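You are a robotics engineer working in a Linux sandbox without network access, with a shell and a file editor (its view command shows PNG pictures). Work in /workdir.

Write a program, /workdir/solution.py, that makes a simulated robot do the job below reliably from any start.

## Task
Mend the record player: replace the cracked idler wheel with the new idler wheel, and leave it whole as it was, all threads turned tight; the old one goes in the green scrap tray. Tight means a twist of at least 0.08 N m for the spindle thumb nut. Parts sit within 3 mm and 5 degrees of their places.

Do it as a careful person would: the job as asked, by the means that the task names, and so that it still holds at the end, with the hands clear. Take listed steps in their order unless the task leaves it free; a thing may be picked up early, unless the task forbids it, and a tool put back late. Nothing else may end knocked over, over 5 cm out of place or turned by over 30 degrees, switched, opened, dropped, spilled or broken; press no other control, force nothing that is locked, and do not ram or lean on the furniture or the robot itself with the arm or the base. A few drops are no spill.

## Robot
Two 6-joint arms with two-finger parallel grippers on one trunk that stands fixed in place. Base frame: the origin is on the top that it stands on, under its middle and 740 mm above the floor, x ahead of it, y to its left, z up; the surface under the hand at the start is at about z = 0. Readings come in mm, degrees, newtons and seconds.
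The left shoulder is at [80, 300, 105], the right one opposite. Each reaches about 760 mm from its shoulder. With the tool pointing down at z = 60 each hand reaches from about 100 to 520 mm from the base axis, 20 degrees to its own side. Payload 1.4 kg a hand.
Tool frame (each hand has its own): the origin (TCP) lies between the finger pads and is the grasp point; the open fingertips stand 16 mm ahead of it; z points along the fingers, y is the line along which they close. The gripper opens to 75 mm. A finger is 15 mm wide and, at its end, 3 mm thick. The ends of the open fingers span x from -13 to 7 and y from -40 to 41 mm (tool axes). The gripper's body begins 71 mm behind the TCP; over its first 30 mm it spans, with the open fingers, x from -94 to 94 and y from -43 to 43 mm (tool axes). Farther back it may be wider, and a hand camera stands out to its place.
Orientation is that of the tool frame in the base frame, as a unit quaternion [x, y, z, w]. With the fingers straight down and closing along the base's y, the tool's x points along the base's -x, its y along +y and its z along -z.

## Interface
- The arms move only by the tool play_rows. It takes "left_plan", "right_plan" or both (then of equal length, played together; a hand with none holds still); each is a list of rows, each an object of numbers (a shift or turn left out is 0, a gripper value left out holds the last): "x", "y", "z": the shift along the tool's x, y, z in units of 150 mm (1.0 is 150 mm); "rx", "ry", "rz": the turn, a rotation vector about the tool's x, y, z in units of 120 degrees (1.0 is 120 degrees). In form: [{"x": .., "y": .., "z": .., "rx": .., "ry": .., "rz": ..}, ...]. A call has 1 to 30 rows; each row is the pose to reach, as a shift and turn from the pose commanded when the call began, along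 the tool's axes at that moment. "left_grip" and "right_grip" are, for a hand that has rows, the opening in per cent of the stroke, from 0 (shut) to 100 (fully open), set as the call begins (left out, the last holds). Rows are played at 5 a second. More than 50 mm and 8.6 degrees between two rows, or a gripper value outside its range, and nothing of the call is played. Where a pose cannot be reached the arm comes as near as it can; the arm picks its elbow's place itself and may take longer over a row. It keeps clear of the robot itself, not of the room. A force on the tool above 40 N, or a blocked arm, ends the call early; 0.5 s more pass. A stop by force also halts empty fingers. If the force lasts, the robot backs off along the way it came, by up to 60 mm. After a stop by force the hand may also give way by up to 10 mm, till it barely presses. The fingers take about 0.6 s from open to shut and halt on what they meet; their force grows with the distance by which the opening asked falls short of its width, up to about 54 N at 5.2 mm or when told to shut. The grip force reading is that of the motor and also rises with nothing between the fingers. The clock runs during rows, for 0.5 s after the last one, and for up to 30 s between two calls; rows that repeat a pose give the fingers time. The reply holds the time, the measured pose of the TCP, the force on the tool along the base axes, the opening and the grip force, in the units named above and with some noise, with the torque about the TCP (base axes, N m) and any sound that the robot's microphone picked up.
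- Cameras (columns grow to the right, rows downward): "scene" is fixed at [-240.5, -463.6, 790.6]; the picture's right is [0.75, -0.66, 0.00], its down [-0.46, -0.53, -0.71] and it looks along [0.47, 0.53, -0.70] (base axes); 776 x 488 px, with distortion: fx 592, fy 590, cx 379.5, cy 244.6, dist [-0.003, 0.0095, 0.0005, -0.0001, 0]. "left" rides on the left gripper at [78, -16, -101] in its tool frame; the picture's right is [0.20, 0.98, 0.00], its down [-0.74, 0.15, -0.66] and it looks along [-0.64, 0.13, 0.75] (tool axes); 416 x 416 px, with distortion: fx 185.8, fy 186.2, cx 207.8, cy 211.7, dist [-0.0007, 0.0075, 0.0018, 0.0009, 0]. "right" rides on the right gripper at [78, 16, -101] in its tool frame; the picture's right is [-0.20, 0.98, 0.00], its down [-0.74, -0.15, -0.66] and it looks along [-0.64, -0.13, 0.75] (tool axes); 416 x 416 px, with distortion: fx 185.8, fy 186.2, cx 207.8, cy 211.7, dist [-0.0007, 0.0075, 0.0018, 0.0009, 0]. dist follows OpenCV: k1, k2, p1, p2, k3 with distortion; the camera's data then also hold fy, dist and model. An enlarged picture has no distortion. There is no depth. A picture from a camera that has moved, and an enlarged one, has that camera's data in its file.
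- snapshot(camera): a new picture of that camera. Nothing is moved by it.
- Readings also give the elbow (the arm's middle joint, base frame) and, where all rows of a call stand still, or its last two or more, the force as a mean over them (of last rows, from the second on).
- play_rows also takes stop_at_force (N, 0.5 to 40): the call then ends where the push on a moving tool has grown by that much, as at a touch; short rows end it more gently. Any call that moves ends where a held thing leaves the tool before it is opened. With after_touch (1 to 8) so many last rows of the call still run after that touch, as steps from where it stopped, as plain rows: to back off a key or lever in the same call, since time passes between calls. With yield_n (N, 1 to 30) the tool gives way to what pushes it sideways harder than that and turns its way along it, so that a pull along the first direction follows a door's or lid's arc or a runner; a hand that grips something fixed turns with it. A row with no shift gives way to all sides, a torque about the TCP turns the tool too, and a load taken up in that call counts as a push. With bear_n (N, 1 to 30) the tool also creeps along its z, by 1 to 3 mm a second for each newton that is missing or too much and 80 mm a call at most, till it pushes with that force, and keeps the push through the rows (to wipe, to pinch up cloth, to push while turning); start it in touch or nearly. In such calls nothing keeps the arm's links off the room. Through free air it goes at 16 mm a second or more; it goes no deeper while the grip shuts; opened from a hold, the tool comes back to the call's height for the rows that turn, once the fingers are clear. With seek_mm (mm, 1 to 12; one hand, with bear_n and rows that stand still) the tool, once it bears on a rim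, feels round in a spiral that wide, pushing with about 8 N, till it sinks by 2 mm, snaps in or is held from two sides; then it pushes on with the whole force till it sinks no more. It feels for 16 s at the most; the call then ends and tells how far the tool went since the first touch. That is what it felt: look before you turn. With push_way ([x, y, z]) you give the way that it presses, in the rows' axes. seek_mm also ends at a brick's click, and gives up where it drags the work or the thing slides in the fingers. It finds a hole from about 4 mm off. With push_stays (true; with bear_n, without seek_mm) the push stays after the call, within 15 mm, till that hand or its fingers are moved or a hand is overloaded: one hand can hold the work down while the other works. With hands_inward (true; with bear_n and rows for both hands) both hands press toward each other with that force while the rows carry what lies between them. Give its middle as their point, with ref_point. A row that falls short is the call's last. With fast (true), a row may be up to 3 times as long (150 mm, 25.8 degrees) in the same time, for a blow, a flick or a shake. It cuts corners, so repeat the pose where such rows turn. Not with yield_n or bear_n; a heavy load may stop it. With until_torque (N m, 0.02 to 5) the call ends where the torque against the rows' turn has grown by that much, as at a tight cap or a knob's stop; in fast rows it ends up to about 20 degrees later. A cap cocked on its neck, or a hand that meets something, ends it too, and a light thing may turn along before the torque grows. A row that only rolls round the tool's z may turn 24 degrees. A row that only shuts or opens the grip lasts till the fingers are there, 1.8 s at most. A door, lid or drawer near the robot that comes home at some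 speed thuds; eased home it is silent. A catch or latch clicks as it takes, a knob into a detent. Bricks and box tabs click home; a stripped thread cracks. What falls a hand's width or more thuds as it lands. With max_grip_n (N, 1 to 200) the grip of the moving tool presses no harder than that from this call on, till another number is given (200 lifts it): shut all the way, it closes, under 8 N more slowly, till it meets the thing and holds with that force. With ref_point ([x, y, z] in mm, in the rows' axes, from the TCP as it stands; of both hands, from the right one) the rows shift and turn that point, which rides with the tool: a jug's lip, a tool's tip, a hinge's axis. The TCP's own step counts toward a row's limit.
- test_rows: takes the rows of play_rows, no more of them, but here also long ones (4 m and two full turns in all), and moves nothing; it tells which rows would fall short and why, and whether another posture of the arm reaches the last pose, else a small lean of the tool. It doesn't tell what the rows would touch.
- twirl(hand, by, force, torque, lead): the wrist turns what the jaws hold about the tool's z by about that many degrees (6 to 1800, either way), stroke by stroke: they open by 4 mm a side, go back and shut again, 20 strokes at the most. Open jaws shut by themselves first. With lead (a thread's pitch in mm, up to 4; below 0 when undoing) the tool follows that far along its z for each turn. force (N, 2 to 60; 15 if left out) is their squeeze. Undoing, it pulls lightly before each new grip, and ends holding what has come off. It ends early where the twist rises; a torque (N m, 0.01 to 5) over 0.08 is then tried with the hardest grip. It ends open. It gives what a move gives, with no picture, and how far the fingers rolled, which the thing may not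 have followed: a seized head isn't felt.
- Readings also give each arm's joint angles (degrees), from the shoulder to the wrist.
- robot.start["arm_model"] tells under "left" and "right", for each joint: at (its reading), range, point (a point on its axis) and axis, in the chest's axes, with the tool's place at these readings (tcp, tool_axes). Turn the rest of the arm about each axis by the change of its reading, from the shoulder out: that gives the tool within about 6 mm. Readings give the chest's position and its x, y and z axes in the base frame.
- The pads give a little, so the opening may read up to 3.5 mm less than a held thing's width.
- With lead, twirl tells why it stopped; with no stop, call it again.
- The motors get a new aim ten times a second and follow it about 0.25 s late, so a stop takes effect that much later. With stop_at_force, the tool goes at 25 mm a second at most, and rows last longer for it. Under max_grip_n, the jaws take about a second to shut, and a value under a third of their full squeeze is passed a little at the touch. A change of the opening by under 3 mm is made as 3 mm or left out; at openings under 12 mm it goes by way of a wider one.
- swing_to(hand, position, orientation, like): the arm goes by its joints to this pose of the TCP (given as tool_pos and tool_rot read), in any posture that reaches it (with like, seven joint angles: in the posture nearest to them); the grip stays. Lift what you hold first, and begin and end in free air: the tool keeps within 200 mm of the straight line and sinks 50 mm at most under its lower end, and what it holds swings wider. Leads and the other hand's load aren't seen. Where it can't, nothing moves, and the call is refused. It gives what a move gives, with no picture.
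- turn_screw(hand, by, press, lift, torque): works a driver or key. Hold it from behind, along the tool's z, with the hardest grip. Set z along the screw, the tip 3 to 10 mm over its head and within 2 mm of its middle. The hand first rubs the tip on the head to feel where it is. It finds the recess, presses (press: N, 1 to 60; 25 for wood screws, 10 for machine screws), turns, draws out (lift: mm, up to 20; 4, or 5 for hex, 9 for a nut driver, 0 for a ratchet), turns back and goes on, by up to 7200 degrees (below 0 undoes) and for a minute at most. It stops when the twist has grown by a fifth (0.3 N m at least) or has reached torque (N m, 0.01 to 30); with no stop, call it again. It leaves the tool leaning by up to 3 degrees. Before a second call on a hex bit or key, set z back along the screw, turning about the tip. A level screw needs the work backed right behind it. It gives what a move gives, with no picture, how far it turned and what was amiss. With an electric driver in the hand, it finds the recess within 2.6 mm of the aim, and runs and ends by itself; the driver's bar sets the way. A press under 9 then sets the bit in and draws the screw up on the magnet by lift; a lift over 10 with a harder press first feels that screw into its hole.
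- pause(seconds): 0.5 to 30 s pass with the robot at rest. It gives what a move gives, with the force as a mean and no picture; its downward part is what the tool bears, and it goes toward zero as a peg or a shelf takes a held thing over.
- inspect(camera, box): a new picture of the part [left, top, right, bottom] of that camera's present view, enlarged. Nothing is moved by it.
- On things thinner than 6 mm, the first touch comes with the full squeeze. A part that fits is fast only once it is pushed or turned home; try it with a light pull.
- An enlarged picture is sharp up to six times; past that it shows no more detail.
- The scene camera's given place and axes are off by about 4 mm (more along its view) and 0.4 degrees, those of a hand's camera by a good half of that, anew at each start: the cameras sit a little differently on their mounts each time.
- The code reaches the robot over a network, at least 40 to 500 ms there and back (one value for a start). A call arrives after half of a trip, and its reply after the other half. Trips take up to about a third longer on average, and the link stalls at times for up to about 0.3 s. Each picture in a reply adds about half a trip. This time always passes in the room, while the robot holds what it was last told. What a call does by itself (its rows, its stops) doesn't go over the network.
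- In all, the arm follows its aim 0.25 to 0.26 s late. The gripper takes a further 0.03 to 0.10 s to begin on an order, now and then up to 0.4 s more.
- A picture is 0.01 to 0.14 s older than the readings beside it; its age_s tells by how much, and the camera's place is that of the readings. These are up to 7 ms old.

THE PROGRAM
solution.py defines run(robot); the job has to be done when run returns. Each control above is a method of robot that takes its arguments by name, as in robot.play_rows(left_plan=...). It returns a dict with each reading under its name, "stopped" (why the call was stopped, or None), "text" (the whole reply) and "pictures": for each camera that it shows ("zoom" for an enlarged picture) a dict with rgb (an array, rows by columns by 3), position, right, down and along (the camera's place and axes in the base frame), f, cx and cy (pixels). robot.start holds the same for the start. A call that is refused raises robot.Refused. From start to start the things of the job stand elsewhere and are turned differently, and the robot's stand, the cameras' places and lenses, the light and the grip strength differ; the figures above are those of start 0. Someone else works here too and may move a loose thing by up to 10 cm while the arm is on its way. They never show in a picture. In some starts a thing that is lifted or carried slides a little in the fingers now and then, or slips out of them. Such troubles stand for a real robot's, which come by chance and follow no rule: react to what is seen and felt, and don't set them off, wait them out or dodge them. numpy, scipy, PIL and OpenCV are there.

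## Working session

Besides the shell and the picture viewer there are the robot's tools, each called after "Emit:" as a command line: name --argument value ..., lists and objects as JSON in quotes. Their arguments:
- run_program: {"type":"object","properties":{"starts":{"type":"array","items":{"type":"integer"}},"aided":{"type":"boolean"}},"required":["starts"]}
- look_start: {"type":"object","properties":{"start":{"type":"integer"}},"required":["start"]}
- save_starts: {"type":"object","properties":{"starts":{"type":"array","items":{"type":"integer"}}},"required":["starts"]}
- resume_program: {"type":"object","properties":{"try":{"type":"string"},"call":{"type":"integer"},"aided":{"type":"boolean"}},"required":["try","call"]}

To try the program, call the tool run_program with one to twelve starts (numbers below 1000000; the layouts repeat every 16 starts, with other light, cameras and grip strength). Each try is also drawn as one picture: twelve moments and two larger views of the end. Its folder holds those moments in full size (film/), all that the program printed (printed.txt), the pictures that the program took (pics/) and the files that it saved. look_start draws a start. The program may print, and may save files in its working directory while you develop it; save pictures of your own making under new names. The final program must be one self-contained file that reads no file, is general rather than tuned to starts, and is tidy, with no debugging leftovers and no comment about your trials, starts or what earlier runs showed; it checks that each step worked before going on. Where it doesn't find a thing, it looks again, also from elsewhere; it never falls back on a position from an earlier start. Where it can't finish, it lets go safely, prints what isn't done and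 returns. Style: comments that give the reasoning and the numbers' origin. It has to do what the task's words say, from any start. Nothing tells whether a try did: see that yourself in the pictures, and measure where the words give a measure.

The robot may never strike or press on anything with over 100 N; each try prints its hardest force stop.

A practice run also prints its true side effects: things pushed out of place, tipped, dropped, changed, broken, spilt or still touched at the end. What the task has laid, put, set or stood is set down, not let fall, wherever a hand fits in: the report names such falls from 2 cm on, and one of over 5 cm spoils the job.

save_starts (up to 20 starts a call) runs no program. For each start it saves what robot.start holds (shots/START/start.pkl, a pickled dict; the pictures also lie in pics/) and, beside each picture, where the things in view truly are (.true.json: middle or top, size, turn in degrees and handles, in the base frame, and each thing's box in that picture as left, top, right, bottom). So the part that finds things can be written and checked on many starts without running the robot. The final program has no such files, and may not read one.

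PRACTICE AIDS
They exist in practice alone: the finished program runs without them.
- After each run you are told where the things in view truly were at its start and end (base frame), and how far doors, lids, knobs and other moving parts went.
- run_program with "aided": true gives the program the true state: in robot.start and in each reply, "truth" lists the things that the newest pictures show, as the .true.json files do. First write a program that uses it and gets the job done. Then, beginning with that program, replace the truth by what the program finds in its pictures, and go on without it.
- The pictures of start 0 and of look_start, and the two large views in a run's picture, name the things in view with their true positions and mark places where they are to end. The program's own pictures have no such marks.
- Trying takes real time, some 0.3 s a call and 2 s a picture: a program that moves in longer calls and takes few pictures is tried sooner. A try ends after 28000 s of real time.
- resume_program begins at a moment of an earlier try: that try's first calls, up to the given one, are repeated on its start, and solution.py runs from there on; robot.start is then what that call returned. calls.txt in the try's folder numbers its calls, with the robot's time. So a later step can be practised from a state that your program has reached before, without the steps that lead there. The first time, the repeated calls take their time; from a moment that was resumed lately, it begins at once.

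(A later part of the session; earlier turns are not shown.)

```bash
cd /workdir && ls && wc -l src/*.py && cat dev/mk.sh && cat dev/wrap.py && cat dev/x9.py
```

```text
__pycache__
dev
m.png
m1.png
pics
runs
shots
solution.py
src
src_018
src_019
src_022
src_025
start0
  111 src/a_geometry.py
  151 src/b_vision.py
  140 src/c_things.py
  298 src/d_arm.py
  398 src/e_bench.py
  461 src/f_job.py
 1559 total
# usage: mk.sh [RUN CALL [experiment.py]] | mk.sh final
cd /workdir
if [ "$1" = final ]; then cat src/[a-z]_*.py | grep -v '#dev$' > solution.py
else cat src/[a-z]_*.py dev/wrap.py > solution.py
  if [ -n "$1" ] && [ "$1" != - ]; then echo "RESUME = ('$1', $2)" >> solution.py; else echo "RESUME = None" >> solution.py; fi
  if [ -n "$3" ]; then cat dev/$3 >> solution.py; fi
fi
python3 -m py_compile solution.py; date


# ---------------------------------------------------------------- development wrapper
import pickle, traceback, copy
np.set_printoptions(precision=2, suppress=True, linewidth=250)
_D = dict(n=0, t=0, calls=[], fits=[], f=None)
def LOG(*a, pic=None, **k):
    if _D['f'] is None: _D['f'] = open('log.txt', 'w')
    print('%d %.0fs' % (_D['n'], _D['t']), *a, file=_D['f'], flush=True)
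    if pic is not None: _D['fits'].append(dict(call=_D['n'], tag=a[0].strip(), **k))
def _state(job):
    return dict(arms={s: {k: (v.name if k == 'part' and v else v) for k, v in a.__dict__.items() if k not in ('robot', 'lens')} for s, a in job.arms.items()},
                things={t.name: {k: v for k, v in t.__dict__.items() if k not in ('outline', 'solids', 'marks') and k in ('pose', 'mounted', 'pin')} for t in (job.player, job.tray, *job.parts)},
                job={k: v for k, v in job.__dict__.items() if isinstance(v, (int, float, bool, np.ndarray))})
def CHECKPOINT(job, tag):
    LOG('=== CHECKPOINT', tag)
    _D.setdefault('cp', {})[_D['n']] = (tag, copy.deepcopy(_state(job)))
class _Robot:
    def __init__(s, r, start): s.r = r; s.start = start; s.Refused = r.Refused
    def __getattr__(s, name):
        def call(**k):
            o = getattr(s.r, name)(**k); _D['n'] += 1; _D['t'] = o.get('time_s', _D['t']); _D['calls'].append((name, k, o))
            odd = [l for l in o['text'].split('\n') if l.strip() and not l.startswith(('left_', 'right_', 'chest', 'time_s', 'left joints', 'right joints'))] if name not in ('inspect', 'test_rows') else []
            if odd: LOG('!!', name, odd)
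            return o
        return call
_run = run
def run(robot):
    try:
        if RESUME is None:
            _D['calls'].append(('start', {}, robot.start)); _run(_Robot(robot, robot.start))
        else:
            old = pickle.load(open('/workdir/runs/%s/log.pkl' % RESUME[0], 'rb')); n = RESUME[1]
            _D['n'] = n; _D['calls'] = old['calls'][:n + 1]; _D['cp'] = {k: v for k, v in old['cp'].items() if k <= n}
            job = Job(_Robot(robot, old['calls'][0][2])); tag, st = old['cp'][n]
            things = {t.name: t for t in (job.player, job.tray, *job.parts)}
            for k, v in st['things'].items(): things[k].__dict__.update({a.replace('seated', 'mounted'): b for a, b in v.items()})
            for k, v in st['arms'].items(): job.arms[k].__dict__.update(v); job.arms[k].part = things.get(v['part'])
            job.__dict__.update(st['job'])
            EXPERIMENT(job, tag)
    except Exception:
        LOG(traceback.format_exc()); print(traceback.format_exc()[-200:])
    finally:
        pickle.dump({k: v for k, v in _D.items() if k != 'f'}, open('log.pkl', 'wb'))
def EXPERIMENT(job, tag): job.mend(tag)
# injected slips: each carry of a part in WHICH slips with chance P
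WHICH={'thumb nut':.5,'idler clip':.7,'cracked wheel':.6,'new wheel':.6}
_rng=None; _left=[3]
_play=Arm.play; _travel=Bench.travel; _in=[False]
def _trav(self,arm,goal,opening=None):
    global _rng
    if _rng is None: _rng=np.random.default_rng(int(abs(self.robot.start['left_tool_pos'][2]*1000+self.robot.start['right_tool_pos'][1]*77)))
    if arm.part and _left[0]>0 and norm((goal-arm.pose)[:2,3])>25 and _rng.random()<WHICH.get(arm.part.name,0):
        _left[0]-=1
        aims=arm.aims_through(self.way(arm,goal,0)); u=_rng.uniform(.05,.95)*(len(aims)-1); k=int(u); part=arm.part
        arm.play(aims[:k+1]+[aims[k]+(u-k)*(aims[k+1]-aims[k])])
        LOG("INJECT",part.name,(arm.pose@arm.hold)[:3,3]); arm.part=None
        arm.play([arm.aim]+aims[k+1:k+3],opening=part.width+10); arm.play([arm.aim],opening=0)
        part.pose=frame(*(arm.pose@arm.hold)[:3,3]); arm.trim=np.zeros(6)
        o=self.robot.snapshot(camera='scene')
        LOG("  truth",[(t['centre'],t['tilt']) for t in o.get('truth',[]) if part.name.split()[-1] in t['name'] and part.name.split()[0] in t['name']])
        raise Setback("injected slip")
    _travel(self,arm,goal,opening)
Bench.travel=_trav
_persist=Job.persist
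def _p(self,step,arm): _left[0]=2; return _persist(self,step,arm)
Job.persist=_p
```

```bash
cd /workdir && cat src/a_geometry.py src/b_vision.py
```

```text
"""Mend the record player: put the new idler wheel in and the cracked one into the scrap tray.

Order of work, from the leaflet: thumb nut off, platter off, idler clip off, wheels changed,
then clip, platter and nut back on.  The left hand does nut, platter and clip; the right hand,
on whose side the new wheel and the tray stand, changes the wheels.

The arms' readings are millimetres and degrees off, so they only serve to get near.  Each grasp
and each fit is steered by the hand's own camera, which sees fingers, part and player at once.
Units are mm, degrees and newtons; a pose is a 4 x 4 matrix; a part's origin is the middle of
its underside.
"""
import cv2
import numpy as np
from scipy.optimize import least_squares
from scipy.spatial import ConvexHull
from scipy.spatial.transform import Rotation

inv = np.linalg.inv
norm = np.linalg.norm


class Trouble(Exception):
    """The job cannot go on."""


class Setback(Exception):
    """A step failed in a way that looking again and repeating it can mend."""


# ----------------------------------------------------------------------------- geometry

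def twist(six):
    """The pose for a shift and a rotation vector."""
    pose = np.eye(4)
    pose[:3, :3] = Rotation.from_rotvec(np.array(six[3:], float), degrees=True).as_matrix()
    pose[:3, 3] = six[:3]
    return pose


def untwist(pose):
    return np.r_[pose[:3, 3], Rotation.from_matrix(pose[:3, :3]).as_rotvec(degrees=True)]


def frame(x=0, y=0, z=0, yaw=0):
    return twist([x, y, z, 0, 0, yaw])


def from_axes(axes, position):
    pose = np.eye(4)
    pose[:3, :3] = Rotation.from_matrix(np.transpose(axes)).as_matrix()
    pose[:3, 3] = position
    return pose


def apply(pose, points):
    return np.asarray(points, float) @ pose[:3, :3].T + pose[:3, 3]


def bearing(vector):
    return np.degrees(np.arctan2(vector[1], vector[0]))


def wrap(angle):
    return (angle + 180) % 360 - 180


def slope(pose):
    """The angle between the pose's z and the vertical."""
    return np.degrees(np.arccos(np.clip(pose[2, 2], -1, 1)))


def attitude(pose):
    return frame(*-pose[:3, 3]) @ pose


def ring(radius, z, angles, centre=(0, 0)):
    a = np.radians(angles)
    return np.c_[centre[0] + radius * np.cos(a), centre[1] + radius * np.sin(a), np.full(len(a), z)]


class Solid:
    """A convex body that can hide things from a camera or be in the hand's way."""

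    def __init__(self, corners):
        self.corners = np.array(corners, float)
        self.planes = np.unique(ConvexHull(self.corners).equations.round(6), axis=0)

    @classmethod
    def box(cls, xs, ys, zs):
        return cls([(x, y, z) for x in xs for y in ys for z in zs])

    @classmethod
    def drum(cls, radius, zs, centre=(0, 0)):
        return cls(np.vstack([ring(radius, z, np.arange(0, 360, 18), centre) for z in zs]))

    def moved(self, pose):
        return Solid(apply(pose, self.corners))

    def distance(self, points):
        """Negative inside; outside it errs on the short side."""
        return (points @ self.planes[:, :3].T + self.planes[:, 3]).max(-1)

    def hides(self, points, eye):
        start = points @ self.planes[:, :3].T + self.planes[:, 3]
        gain = self.planes[:, :3] @ eye + self.planes[:, 3] - start
        cross = -start / np.where(np.abs(gain) < 1e-9, 1e-9, gain)
        enters = np.where(gain <= -1e-9, cross, 0).max(1)
        leaves = np.where(gain > -1e-9, cross, 1).min(1)
        return np.maximum(enters, 0) < np.minimum(leaves, 1)


# ------------------------------------------------------------------------------- vision

# Mixes of red, green and blue that are higher inside an edge than outside it.
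LIGHT = np.array([0.25, 0.6, 0.15])
DARK = -LIGHT
YELLOW = np.array([0.6, 0.4, -1.0])
NO_BLUE = np.array([0.0, 0.0, -1.0])
BROWN = np.array([1.0, -1.0, 0.0])
GREEN = np.array([-0.6, 1.0, -0.4])
ANY = np.zeros(3)  # stands for any change of colour


class Picture:
    """A picture and its pinhole.  All that are measured in come from inspect, without distortion."""

    def __init__(self, shot):
        self.pose = from_axes([shot["right"], shot["down"], shot["along"]], shot["position"])
        self.focal = np.array([shot["f"], shot.get("fy", shot["f"])])
        self.centre = np.array([shot["cx"], shot["cy"]]) - 0.5  # array indices name pixel middles
        self.size = np.array(shot["rgb"].shape[1::-1])
        self.image = cv2.GaussianBlur(shot["rgb"].astype(np.float32), (0, 0), 0.8)

    def pixels(self, points):
        return points[..., :2] / np.maximum(points[..., 2:], 1e-3) * self.focal + self.centre

    def shows(self, pixels):
        return ((pixels > 3) & (pixels < self.size - 4)).all(-1)

    def colours(self, pixels):
        at = np.clip(pixels, -9, 9999).astype(np.float32)
        return cv2.remap(self.image, at[..., 0], at[..., 1], cv2.INTER_LINEAR,
                         borderMode=cv2.BORDER_REPLICATE)


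# An edge list has a row for each sample: point, direction along, direction outward, colour mix.

def arc(radius, z, mix, count, span=(0, 360), centre=(0, 0)):
    angles = span[0] + (np.arange(count) + 0.5) * (span[1] - span[0]) / count
    return np.stack([ring(radius, z, angles, centre), ring(1, 0, angles + 90), ring(1, 0, angles),
                     np.tile(mix, (count, 1))], 1)


def line(start, end, outward, mix, count):
    along = np.subtract(end, start)
    points = start + along * ((np.arange(count) + 0.5) / count)[:, None]
    return np.stack(np.broadcast_arrays(points, along / norm(along), np.array(outward), mix), 1)


def silhouette(eye, bottom, top, count, centre=(0, 0)):
    """Outline of an upright drum from above: near side of its foot, far side of its top.

    bottom and top are (radius, height, colour mix); returns those two arcs."""
    away = eye[:2] - centre
    toward = bearing(away)
    half = np.degrees(np.arccos(min(1, bottom[0] / norm(away))))
    near = arc(*bottom, int(count * half / 180), (toward - 0.85 * half, toward + 0.85 * half), centre)
    far = arc(*top, count - len(near), (toward + 1.1 * half, toward + 360 - 1.1 * half), centre)
    return [near, far]


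def match(picture, pose, edges, reach):
    """Looks across each edge, `reach` pixels either way, for a step in its colour mix.

    Returns where the steps are, the directions of search and a weight from their strength."""
    point, along, outward, mix = edges.transpose(1, 0, 2)
    pixel = picture.pixels(apply(pose, point))
    tangent = picture.pixels(apply(pose, point + 0.1 * along)) - pixel
    tangent /= norm(tangent, axis=1, keepdims=True) + 1e-12
    normal = tangent[:, ::-1] * [-1, 1]
    out = picture.pixels(apply(pose, point + 0.1 * outward)) - pixel
    normal *= np.sign((out * normal).sum(1, keepdims=True))
    steps = np.arange(-reach - 1, reach + 1.01, 0.5)
    across = pixel[:, None] + steps[:, None] * normal[:, None]
    # Three parallel profiles average the grain out.
    profile = sum(picture.colours(across + side * tangent[:, None]) for side in (-1.5, 0, 1.5)) / 3
    change, steps = profile[:, :-2] - profile[:, 2:], steps[1:-1]
    drop = np.where(mix.any(1, keepdims=True), (change * mix[:, None]).sum(2), norm(change, axis=2) / 2)
    peak = np.zeros(drop.shape, bool)
    peak[:, 1:-1] = (drop[:, 1:-1] >= drop[:, :-2]) & (drop[:, 1:-1] > drop[:, 2:])
    best = (drop * peak * np.exp(-0.5 * (steps / (0.8 * reach)) ** 2)).argmax(1).clip(1, len(steps) - 2)
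    rows = np.arange(len(best))
    before, top, after = (drop[rows, best + k] for k in (-1, 0, 1))
    shift = steps[best] + 0.25 * np.clip((before - after) / np.minimum(before - 2 * top + after, -1e-6), -1, 1)
    # A step of 2 grey levels stands out of the grain; from 10 on all steps are equally sure.
    weight = np.where(peak[rows, best] & (top > 2), np.minimum(top / 10, 1), 0)
    return pixel + shift[:, None] * normal, normal, weight


def fit(picture, guess, outline, blockers, spread, reaches):
    """Refines a thing's pose in the camera's frame until its edges lie on those in the picture.

    outline(eye) lists the edges seen from a place, blockers are solids in the camera's frame,
    spread says how far each of the six coordinates may be from the guess, and reaches are the
    widths of search in turn.  Returns the pose and the share of the edges in view that it meets."""
    pose, stiffness = guess, np.diag(1 / np.square(spread))
    for reach in reaches:
        edges = np.vstack(outline(inv(pose)[:3, 3]))
        seen = apply(pose, edges[:, 0])
        in_view = (seen[:, 2] > 20) & picture.shows(picture.pixels(seen))
        for solid in blockers:  # they stand in keeping with the guess
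            in_view &= ~solid.hides(apply(guess, edges[:, 0]), np.zeros(3))
        edges = edges[in_view]
        if len(edges) < 20:
            return guess, 0.0
        found, normal, strength = match(picture, pose, edges, reach)

        def misses(trial):
            return ((picture.pixels(apply(trial, edges[:, 0])) - found) * normal).sum(1)

        for scale in (reach / 2, reach / 4, reach / 6, reach / 6):
            miss = misses(pose)
            change = np.stack([misses(pose @ twist(step)) - miss for step in 0.01 * np.eye(6)], 1) / 0.01
            weight = strength / (1 + (miss / max(scale, 0.5)) ** 2) ** 2  # false matches fade out
            pull = change.T @ (weight * miss) + stiffness @ untwist(inv(guess) @ pose)
            pose = pose @ twist(-np.linalg.solve(change.T @ (change * weight[:, None]) + stiffness, pull))
    return pose, np.mean((np.abs(misses(pose)) < max(1.0, reach / 3)) & (strength > 0))


def scan(picture, view, thing, places, attitudes):
    """Coarse search: tries a thing at each place in each attitude.  Returns the poses with their scores.

    view takes base points to the camera's frame.  The score, at most 1, is the mean contrast
    across the thing's marks, sampled inside and outside.  Taken between logarithms it depends on
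    neither exposure nor colour cast; a ratio of e^0.4 = 1.5 counts in full."""
    def score(batch, turn):
        point, _, outward = apply(turn, thing.marks[:, :3]).transpose(1, 0, 2)
        inside, outside = (picture.pixels(apply(view, batch[:, None] + point + side * thing.gap * outward))
                           for side in (-1, 1))
        ratio = np.log((picture.colours(inside) + 6) / (picture.colours(outside) + 6))
        contrast = np.clip((ratio * thing.marks[:, 3]).sum(2) / 0.4, -1, 1)
        return (contrast * picture.shows(inside) * picture.shows(outside)).mean(1)

    batches = np.array_split(places, len(places) // 5000 + 1)
    scores = np.array([np.concatenate([score(batch, turn) for batch in batches]) for turn in attitudes])
    best = scores.max(0)
    found = []
    while len(found) < 3 and best.max() > 0:
        k = best.argmax()
        near = norm(places - places[k], axis=1) < 15
        plateau = near & (best > best[k] - 0.02) & (places[:, 2] == places[k, 2])  # a strong contrast saturates
        found.append((frame(*places[plateau].mean(0)) @ attitudes[scores[:, k].argmax()], best[k]))
        best = np.where(near, 0, best)
    return found


def grid(centre, half, pitch):
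    """Places in a square round the centre, at its height."""
    steps = np.arange(-(half // pitch), half // pitch + 1) * pitch
    return np.array([(x, y, 0) for x in steps for y in steps]) + centre
```

```bash
cd /workdir && cat src/c_things.py src/d_arm.py
```

```text
# ------------------------------------------------------------------------ the things

# The player's frame has its origin on the bench under the spindle, and x toward the tone arm.
# All sizes here were measured in the hand cameras' pictures.
DECK_X, DECK_Y, DECK_Z = (-88.0, 152.0), (-99.5, 90.5), 57.8
SPINDLE, SPINDLE_TOP = (0.0, 0.0), 112.0
POST, POST_TOP = (38.0, -38.0), 79.5  # the idler wheel's post
MOTOR = (14.6, -38.0)
KNOB = (-72.1, -81.7)

PLAYER_SOLIDS = [
    Solid.box((-93, 157), (-104.5, 95.5), (0, DECK_Z - 1)),  # case
    Solid.box((113, 139), (-92, 86), (80, 101)),             # tone arm
    Solid.box((110, 142), (52, 84), (57, 85)),               # its bearing
    Solid.drum(11, (57, 72), KNOB),
    Solid.drum(8.5, (57, 69.5), SPINDLE),
    Solid.drum(3.7, (69, 100), SPINDLE),
    Solid.drum(1, (100, SPINDLE_TOP - 0.5), SPINDLE),        # slim, so that its own edges show
    Solid.drum(2.7, (57, POST_TOP), POST),
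    Solid.drum(2.7, (59, 73), MOTOR),
]
TRAY_HALF, TRAY_FLOOR, TRAY_TOP = (50.0, 42.5), 4.0, 22.0

# The robot keeps clear of itself only by its readings, which can be a centimetre off.
# So its trunk is drawn that much too thick here.
STAND_SOLIDS = [
    Solid.drum(57, (0, 55)),    # the trunk's foot
    Solid.drum(45, (55, 110)),  # its turret, and the pole that leans back from there
    Solid(np.vstack([ring(32, z, range(0, 360, 30), (x, 0)) for x, z in ((0, 95), (-160, 548))])),
    *[Solid.box((15, 105), (y - 105, y + 105), (0, 15)) for y in (-300, 300)],  # the arms' plates
    *[Solid.drum(30, (0, 130), (60, y)) for y in (-300, 300)],                  # and their feet
]
BENCH_LEFT = 400.0  # the bench ends flush with the left arm's plate


def border(xs, ys, z, mix, pitch):
    """The four sides of a rectangle, short of its rounded corners: low x, high x, low y, high y."""
    (x0, x1), (y0, y1) = xs, ys
    sides = [((x0, y0 + 6), (x0, y1 - 6), (-1, 0, 0)), ((x1, y0 + 6), (x1, y1 - 6), (1, 0, 0)),
             ((x0 + 6, y0), (x1 - 6, y0), (0, -1, 0)), ((x0 + 6, y1), (x1 - 6, y1), (0, 1, 0))]
    return [line(np.r_[a, z], np.r_[b, z], outward, mix, int(norm(np.subtract(a, b)) / pitch))
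            for a, b, outward in sides]


def deck_outline(eye):
    return border(DECK_X, DECK_Y, DECK_Z, LIGHT, 4) + [
        arc(7.1, 58.2, DARK, 24, (60, 300), MOTOR),
        *silhouette(eye, (9, DECK_Z, NO_BLUE), (9, 70, NO_BLUE), 36, SPINDLE)]


def tray_outline(eye):
    """A far wall's rim stands out against the bench, a near one's against the shade inside."""
    a, b = TRAY_HALF
    near = eye[0] < -a, eye[0] > a, eye[1] < -b, eye[1] > b
    outer = border((-a, a), (-b, b), TRAY_TOP - 0.5, GREEN, 3)
    inner = border((2.7 - a, a - 2.7), (2.7 - b, b - 2.7), TRAY_TOP - 0.3, DARK, 5)
    return [inner[side] if near[side] else outer[side] for side in range(4)]


def nut_outline(eye):
    # Only its top face is free of knurls.  Brass mirrors its surroundings, so that may be light or dark.
    return [arc(11.7, 11, ANY, 72), arc(3.3, 11, ANY, 24)]


def spindle_outline(eye):
    """The steel tip against the platter's cream hub; the origin is the middle of its top."""
    toward = bearing(eye)
    sides = [line(*ring(3, 0, [angle]) - [(0, 0, 6), (0, 0, 1.5)], ring(1, 0, [angle])[0], -YELLOW, 12)
             for angle in (toward - 90, toward + 90)]
    return sides + [arc(2.2, 0, -YELLOW, 20, (toward + 130, toward + 230))]


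def clip_outline(eye):
    # Between the fingers its top lies in shade, where only the lack of blue is left of the yellow.
    return silhouette(eye, (7.1, 0, YELLOW), (6.1, 10.2, NO_BLUE), 60) + [arc(2.7, 10.1, -YELLOW, 12)]


def platter_outline(eye):
    return [arc(75.1, 26, DARK, 120), *silhouette(eye, (19.05, 27.2, LIGHT), (19.1, 39.5, LIGHT), 72)]


def old_wheel_outline(eye):
    # Its grey tyre is now lighter and now darker than what lies behind; the brown disc is sure.
    return [arc(15, 8, BROWN, 72)]


def new_wheel_outline(eye):
    return [arc(15, 8, LIGHT, 72), arc(2.8, 10.2, DARK, 12), *silhouette(eye, (20, 0.6, DARK), (20, 7.8, DARK), 48)]


class Thing:
    """Something to be found: outline is for the fine fit, marks and gap for the coarse scan."""

    def __init__(self, name, radius, outline, marks, gap, solids):
        self.name, self.radius, self.outline, self.solids = name, radius, outline, solids
        self.marks, self.gap = np.vstack(marks), gap
        self.freedom = (10, 10, 4, 1, 1, 0.01)  # how far from its guessed pose on the bench it may seem
        self.pose = None  # in the base frame, as last seen; None while unknown or in a hand
        self.propped = False  # whether a fall has left it aslant on something


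class Part(Thing):
    """A round part with a bore, which goes on a pin of the player."""

    def __init__(self, name, outline, marks, gap, drums, *, side, width, tips, squeeze, lean, pin, seat, entry,
                 play=0.2):
        # The solids stay a little inside the true shape, so that they do not hide its own edges.
        super().__init__(name, drums[0][0], outline, marks, gap,
                         [Solid.drum(radius - 0.9, (low + 0.7, high - 0.7)) for radius, low, high in drums])
        self.height = drums[-1][2]
        self.side = side        # the hand that handles it
        self.width = width      # of what the fingers close on
        self.tips = tips        # height of the fingertips over its underside
        self.squeeze = squeeze  # N
        self.lean = lean        # of the hand from the vertical; it spares the wrist's pitch joint
        self.pin = pin
        self.seat = seat        # its height when it is home
        self.entry = entry      # its height when the bore's mouth meets the pin's tip
        self.play = play        # how far off its pin it may seem; a crisp outline needs no such help
        self.mounted = False    # whether it is on its pin, home or not
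        self.tried = []         # the hand's poses at which the present grip has failed


def make_parts():
    wheel = dict(drums=[(20, 0, 8), (6, 7, 10)], side="right", width=40, tips=1.5, squeeze=40, lean=10,
                 pin=POST, seat=61.0, entry=POST_TOP)
    return (
        Part("thumb nut", nut_outline, [arc(13, 6, YELLOW, 16)], 6, [(12.5, 0, 11)], side="left", width=25,
             tips=3.0, squeeze=40, lean=0, pin=SPINDLE, seat=104.3, entry=SPINDLE_TOP, play=3),
        # The platter's bore begins 8 mm above its rim.
        Part("platter", platter_outline, [arc(21, 34, LIGHT, 16), arc(76, 26, DARK, 24)], 8,
             [(78.5, 0, 26), (19, 25, 40)], side="left", width=38, tips=29.5, squeeze=60, lean=6,
             pin=SPINDLE, seat=62.0, entry=SPINDLE_TOP - 8),
        Part("idler clip", clip_outline, [arc(8.5, 5, YELLOW, 16)], 4, [(7, 0, 10)], side="left", width=14,
             tips=2.5, squeeze=60, lean=0, pin=POST, seat=71.5, entry=POST_TOP),
        Part("cracked wheel", old_wheel_outline, [arc(15, 8, BROWN, 24)], 3, **wheel),
        Part("new wheel", new_wheel_outline, [arc(14.7, 8, LIGHT, 24), arc(20.5, 6, DARK, 16)], 2.8, **wheel),
    )


# ------------------------------------------------------------------------------ the arms

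JOINTS = [0, 1, 3, 4, 5, 6]  # of the seven readings, the third is no joint of this arm
# Friction holds each joint until its command is this far ahead; gravity adds a little bias.
FRICTION = np.array([0.35, 0.9, 0.8, 0.55, 0.65, 0.55])
BIAS = np.array([0, -0.1, -0.2, 0, 0, 0])
STROKE = 75.0    # the fingers' full opening
FINGERTIP = 17.0  # how far ahead of the TCP the fingertips touch
PAD = (0, 0, 12)  # the spot between the fingers that goes on a flat part's rim

# Corners of the finger's edges that the hand camera sees: x, y from the inner face, z.
FINGER_EDGES = [
    ((6.04, 0.06, 15.14), (-5.7, -0.15, 13.96), (0, -1, 0), 8),
    ((-5.7, -0.15, 13.96), (-30.89, 0.74, -15.01), (0, -1, 0), 24),
    ((6.69, 2.79, 15.8), (6.72, 7.74, -12.19), (0, 1, 0), 16),
    ((6.72, 7.74, -12.19), (6.83, 15.1, -30.02), (0, 1, 0), 14),
]


def finger_outline(width):
    edges = []
    for side in (-1, 1):
        for start, end, outward, count in FINGER_EDGES:
            a, b, mirror = np.add(start, (0, width / 2, 0)), np.add(end, (0, width / 2, 0)), np.array([1, side, 1])
            edges.append(line((a + 0.12 * (b - a)) * mirror, (b + 0.12 * (a - b)) * mirror,
                              outward * mirror, DARK, count))
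    return edges


def finger_section(z):
    """The finger is a wedge that widens toward -x: its least x and its thickness at this z."""
    return -6 - 0.87 * (FINGERTIP - z), np.interp(-z, (-FINGERTIP, 12, 30, 71), (3, 8, 15, 30))


def hand_solids(width):
    fingers = [Solid([(x, side * (width / 2 + y), z) for z in (FINGERTIP, -71) for least, thick in [finger_section(z)]
                      for x in (least, 7.5) for y in (0, thick)]) for side in (-1, 1)]
    return fingers + [Solid.box((-94, 8), (-52, 52), (-150, -58))]


def hand_points(width):
    """Points all over fingers, body, camera and wrist, close enough for the spindle not to slip between."""
    points = [(x, y, z) for x in np.linspace(-94, 104, 12) for y in np.linspace(-43, 43, 5)
              for z in (-71 if x < 20 else -82, -125)]
    for z in (-150, -190, -230):  # the hand rolls about x = -44; the wrist stands out to any side of that
        points += list(ring(72, z, range(0, 360, 20), (-44, 0)))
    for z in np.linspace(FINGERTIP, -71, 16):
        least, thick = finger_section(z)
        points += [(x, side * (width / 2 + y), z) for side in (-1, 1) for y in (0, thick)
                   for x in np.linspace(least, 7, int((7 - least) / 7) + 2)]
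    return np.array(points)


def hand_frame(yaw, lean):
    """Fingers down, leaning toward `yaw`, which is also the way that the camera looks."""
    return frame(yaw=yaw) @ twist([0, 0, 0, 0, 180 - lean, 0])


def raised(pose, by):
    return frame(z=by) @ pose


class Arm:
    """One arm, driven joint by joint, since friction and the readings' errors sit in the joints.

    joints are the readings, aim the command, and offset what the camera says that the readings
    lack.  The poses that it takes and gives are true ones, as far as that is known."""

    def __init__(self, robot, side):
        self.robot, self.side = robot, side
        model, chest = robot.start["arm_model"][side], np.array(robot.start["chest position"]).round()
        self.zero, self.range = np.array(model["at"])[JOINTS], np.array(model["range"])[JOINTS]
        self.axes = np.array(model["axis"])[JOINTS]
        self.axes /= norm(self.axes, axis=1, keepdims=True)
        self.pivots = np.array(model["point"])[JOINTS] + chest
        self.tool = from_axes(model["tool_axes"], model["tcp"] + chest)
        self.home = frame(260, self.pivots[0, 1], 150) @ hand_frame(0, 0)
        self.offset = self.surveyed = self.trim = np.zeros(6)
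        self.part = self.hold = None  # what it holds, and that part's pose in the tool's frame
        self.heard = ""
        self.take(robot.start)
        self.aim = self.joints
        self.lens = Picture(robot.start["pictures"][side])
        self.mount = inv(self.lens.pose) @ self.forward(self.joints)[0]  # the tool, seen from the camera

    # ---- kinematics

    def forward(self, joints):
        """The tool's pose, and its shift and turn for a degree of each joint."""
        pose, axes, pivots = np.eye(4), [], []
        turns = Rotation.from_rotvec(self.axes * (joints - self.zero)[:, None], degrees=True).as_matrix()
        for axis, pivot, turn in zip(self.axes, self.pivots, turns):
            axes.append(pose[:3, :3] @ axis)
            pivots.append(apply(pose, pivot))
            pose = pose @ np.block([[turn, (pivot - turn @ pivot)[:, None]], [np.zeros(3), 1]])
        pose = pose @ self.tool
        return pose, np.vstack([np.radians(np.cross(axes, pose[:3, 3] - pivots)).T, np.transpose(axes)])

    @staticmethod
    def gap(pose, goal):
        """Shift and turn from a pose to a goal, along the base's axes."""
        return np.r_[goal[:3, 3] - pose[:3, 3], untwist(goal @ inv(pose))[3:]]

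    def solve(self, goal, joints, limited=True):
        """The readings that give this pose.  Where a joint runs out, the hand leans instead."""
        low, high = self.range[:, 0] + 1, self.range[:, 1] - 1
        for _ in range(30):
            pose, jacobian = self.forward(joints + self.offset)
            gap = self.gap(pose, goal)
            step = np.linalg.solve(jacobian.T @ jacobian + 1e-4 * np.eye(6), jacobian.T @ gap)
            stuck = limited & (((joints >= high) & (step > 0)) | ((joints <= low) & (step < 0)))
            if stuck.any():
                jacobian = jacobian * ~stuck
                step = np.linalg.solve(jacobian.T @ jacobian + 1e-4 * np.eye(6), jacobian.T @ gap)
            joints = joints + step * min(1, 15 / max(abs(step).max(), 1e-9))
            joints = joints.clip(low, high) if limited else joints
            if abs(step).max() < 1e-3:
                break
        return joints

    def reaches(self, goal):
        usual = self.zero + [self.outward(goal) * self.axes[0, 2], 0, 0, 0, 0, 0]
        gap = self.gap(self.forward(self.solve(goal, usual) + self.offset)[0], goal)
        return norm(gap[:3]) < 2 and norm(gap[3:]) < 3

    def outward(self, pose):
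        """The bearing of a place from the arm's foot: the yaw at which the wrist is not rolled."""
        return bearing(pose[:3, 3] - self.pivots[0])

    def swung(self, pose, limit):
        """The pose, swung round the arm's foot until its bearing is within the limit."""
        foot, outward = frame(*self.pivots[0, :2]), self.outward(pose)
        return foot @ frame(yaw=np.clip(outward, -limit, limit) - outward) @ inv(foot) @ pose

    def roll(self, pose):
        return wrap(bearing(pose[:3, 1]) - 90 - self.outward(pose))

    @property
    def pose(self):
        return self.forward(self.joints + self.offset)[0]

    @property
    def view(self):
        """Takes base points to the camera's frame."""
        return self.mount @ inv(self.pose)

    def is_really_at(self, pose):
        self.offset = self.offset + self.solve(pose, self.joints, limited=False) - self.joints

    # ---- readings

    def take(self, reply):
        self.reply, self.width = reply, reply[self.side + "_gripper_width"]
        self.heard += reply.get("heard") or ""
        # The angles are rounded to 0.1 degrees; the tool's pose, read with them, fills that in.
        joints = np.array(reply[self.side + "_joint angles"])[JOINTS]
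        read = from_axes(Rotation.from_quat(reply[self.side + "_tool_rot"]).as_matrix().T,
                         reply[self.side + "_tool_pos"])
        pose, jacobian = self.forward(joints)
        noise = np.array([0.15] * 3 + [0.05] * 3)
        self.joints = joints + np.linalg.lstsq(np.vstack([jacobian / noise[:, None], np.eye(6) / 0.035]),
                                               np.r_[self.gap(pose, read) / noise, np.zeros(6)], rcond=None)[0]

    def picture(self, around=None, radius=0):
        """The camera's whole view, or enlarged to `radius` mm round a point of the base frame."""
        box = np.r_[0, 0, self.lens.size]
        if around is not None:
            point = apply(self.view, around)
            half = np.clip(radius * self.lens.focal[0] / max(point[2], 50), self.lens.size[0] / 12, 150)
            middle = self.lens.pixels(point).clip(half, self.lens.size - half)
            box = np.r_[middle - half, middle + half]
        return Picture(self.robot.inspect(camera=self.side, box=box.tolist())["pictures"]["zoom"])

    def calibrate(self):
        """The camera sits a few mm off its given place; the open fingers show where it really is."""
        picture = self.picture(apply(self.pose, (-4, 0, -4)), 66)
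        mount, share = fit(picture, self.mount, lambda eye: finger_outline(self.width), [],
                           (3, 3, 3, 0.3, 0.3, 0.3), (20, 14, 10, 6, 4, 3, 3))
        if share > 0.6:
            self.mount = mount
        return share > 0.6

    # ---- motion

    def swing(self, aim):
        """An absolute move, which also makes the command known."""
        self.aim, goal = aim, self.forward(aim)[0]
        self.take(self.robot.swing_to(hand=self.side, position=goal[:3, 3].tolist(),
                                      orientation=Rotation.from_matrix(goal[:3, :3]).as_quat().tolist(),
                                      like=np.insert(aim, 2, 0).tolist()))

    def within_range(self, aims):
        return np.clip(aims, self.range[:, 0] + 0.1, self.range[:, 1] - 0.1)

    def plan(self, aims):
        """The robot's rows for these commands."""
        begin = inv(self.forward(self.aim)[0])
        return {self.side + "_plan": [
            dict(zip(("x", "y", "z", "rx", "ry", "rz"),
                     (untwist(begin @ self.forward(aim)[0]) / ([150] * 3 + [120] * 3)).tolist())) for aim in aims]}

    def gets_through(self, poses, margin):
        """Asks the robot whether this path is clear of its body, with a margin at the last two poses."""
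        toward = [bearing(centre - poses[-1][:3, 3]) for centre in (self.pivots[0], 0)]  # own foot, trunk
        probes = [frame(*shift) @ pose for pose in poses[-2:] for shift in ring(margin, -4, toward)]
        aims = self.aims_through(poses + probes, step=60, turn=30)
        aims = aims[:-6][::len(aims) // 24 + 1] + aims[-6:]
        return "fall short" not in self.robot.test_rows(**self.plan(self.within_range(aims)))["text"]

    def play(self, aims, opening=None, **options):
        """Commands these joint angles, a row each.  Returns why it stopped early, if it did."""
        longest = np.array([45, 8.4]) * (3 if options.get("fast") else 1)
        rows, last = [], self.aim
        for aim in self.within_range(aims):
            step = self.gap(self.forward(last)[0], self.forward(aim)[0])
            count = int(max(norm(step.reshape(2, 3), axis=1) / longest)) + 1
            rows += list(np.linspace(last, aim, count + 1)[1:])
            last = aim
        if opening is not None:
            options[self.side + "_grip"] = float(np.clip(100 * opening / STROKE, 0, 100))
        for first in range(0, len(rows), 30):
            chunk = rows[first:first + 30]
            self.take(self.robot.play_rows(**self.plan(chunk), **options))
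            stopped = self.reply["stopped"]
            short = "out of reach" in self.reply["text"]
            self.aim = self.joints if stopped or short else chunk[-1]  # a stop sets the command to the reading
            if short:
                raise Setback("the arm's own body is in its way")
            if self.part and self.width < self.part.width - 5:
                part, self.part, self.trim = self.part, None, np.zeros(6)
                part.pose = frame(*(self.pose @ self.hold)[:3, 3])
                raise Setback(f"the {part.name} slipped out of the fingers")
            if stopped:
                return stopped
        return None

    def between(self, start, end, step, turn=7):
        """Poses from one to another.  The way curves round the arm's foot, and so keeps off it."""
        foot = self.pivots[0] * [1, 1, 0]
        ends = np.array([[norm((pose[:3, 3] - foot)[:2]), self.outward(pose), pose[2, 3], self.roll(pose)]
                         for pose in (start, end)])

        def upright(radius, outward, z, roll):
            return frame(*foot, outward) @ frame(radius, 0, z, roll)

        first = inv(upright(*ends[0])) @ start
        lean = untwist(inv(first) @ inv(upright(*ends[1])) @ end)
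        change = ends[1] - ends[0]
        count = int(max(norm(end[:3, 3] - start[:3, 3]) / step, abs(change[1] + change[3]) / turn, norm(lean) / 5)) + 1
        return [upright(*(ends[0] + t * change)) @ first @ twist(t * lean) for t in np.arange(1, count + 1) / count]

    def aims_through(self, poses, step=25, turn=7):
        """Commands for a path.  Each joint is told more by what friction will take from it."""
        wanted = resting = self.joints
        ahead, start, aims = (self.aim - self.joints - self.trim - BIAS).clip(-FRICTION, FRICTION), self.pose, []
        for end in poses:
            for pose in self.between(start, end, step, turn):
                wanted = self.solve(pose, wanted)
                moves = np.abs(wanted - resting) > 0.08
                ahead = np.where(moves, FRICTION * np.sign(wanted - resting), ahead)
                resting = np.where(moves, wanted, resting)
                aims.append(wanted + ahead + BIAS + self.trim)
            start = end
        return aims

    def move(self, *poses, step=25, **options):
        aims = self.aims_through(poses, step)
        stopped = self.play(aims + aims[-1:], **options)  # the repeated row lets it come to rest
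        if stopped:
            raise Setback(stopped)

    def approach(self, goal):
        """Comes down on the goal from just above it, and learns how the load makes the arm sag.

        A small correction sticks and then jumps; a fresh run from above ends within about 0.7 mm."""
        above = [raised(goal, 8)] if self.pose[2, 3] < goal[2, 3] + 6 else []
        self.move(*above, goal, step=5)
        self.trim = (self.trim + 0.4 * (self.solve(goal, self.joints) - self.joints)).clip(-1.5, 1.5)

    def relax(self):
        """Takes out the force with which the hand presses."""
        self.play([self.joints + BIAS + self.trim] * 2)

    def recover(self):
        """Like relax, but after a stop that has left the command known only roughly."""
        try:
            self.swing(self.within_range(self.joints + BIAS + self.trim))
        except self.robot.Refused:  # too near its own body for that; rows still get it away
            self.aim = self.joints

    def shut(self, force):
        self.play([self.aim], opening=0, max_grip_n=force)

    def open(self, width):
        self.part, self.trim = None, np.zeros(6)
        self.play([self.aim], opening=width)
```

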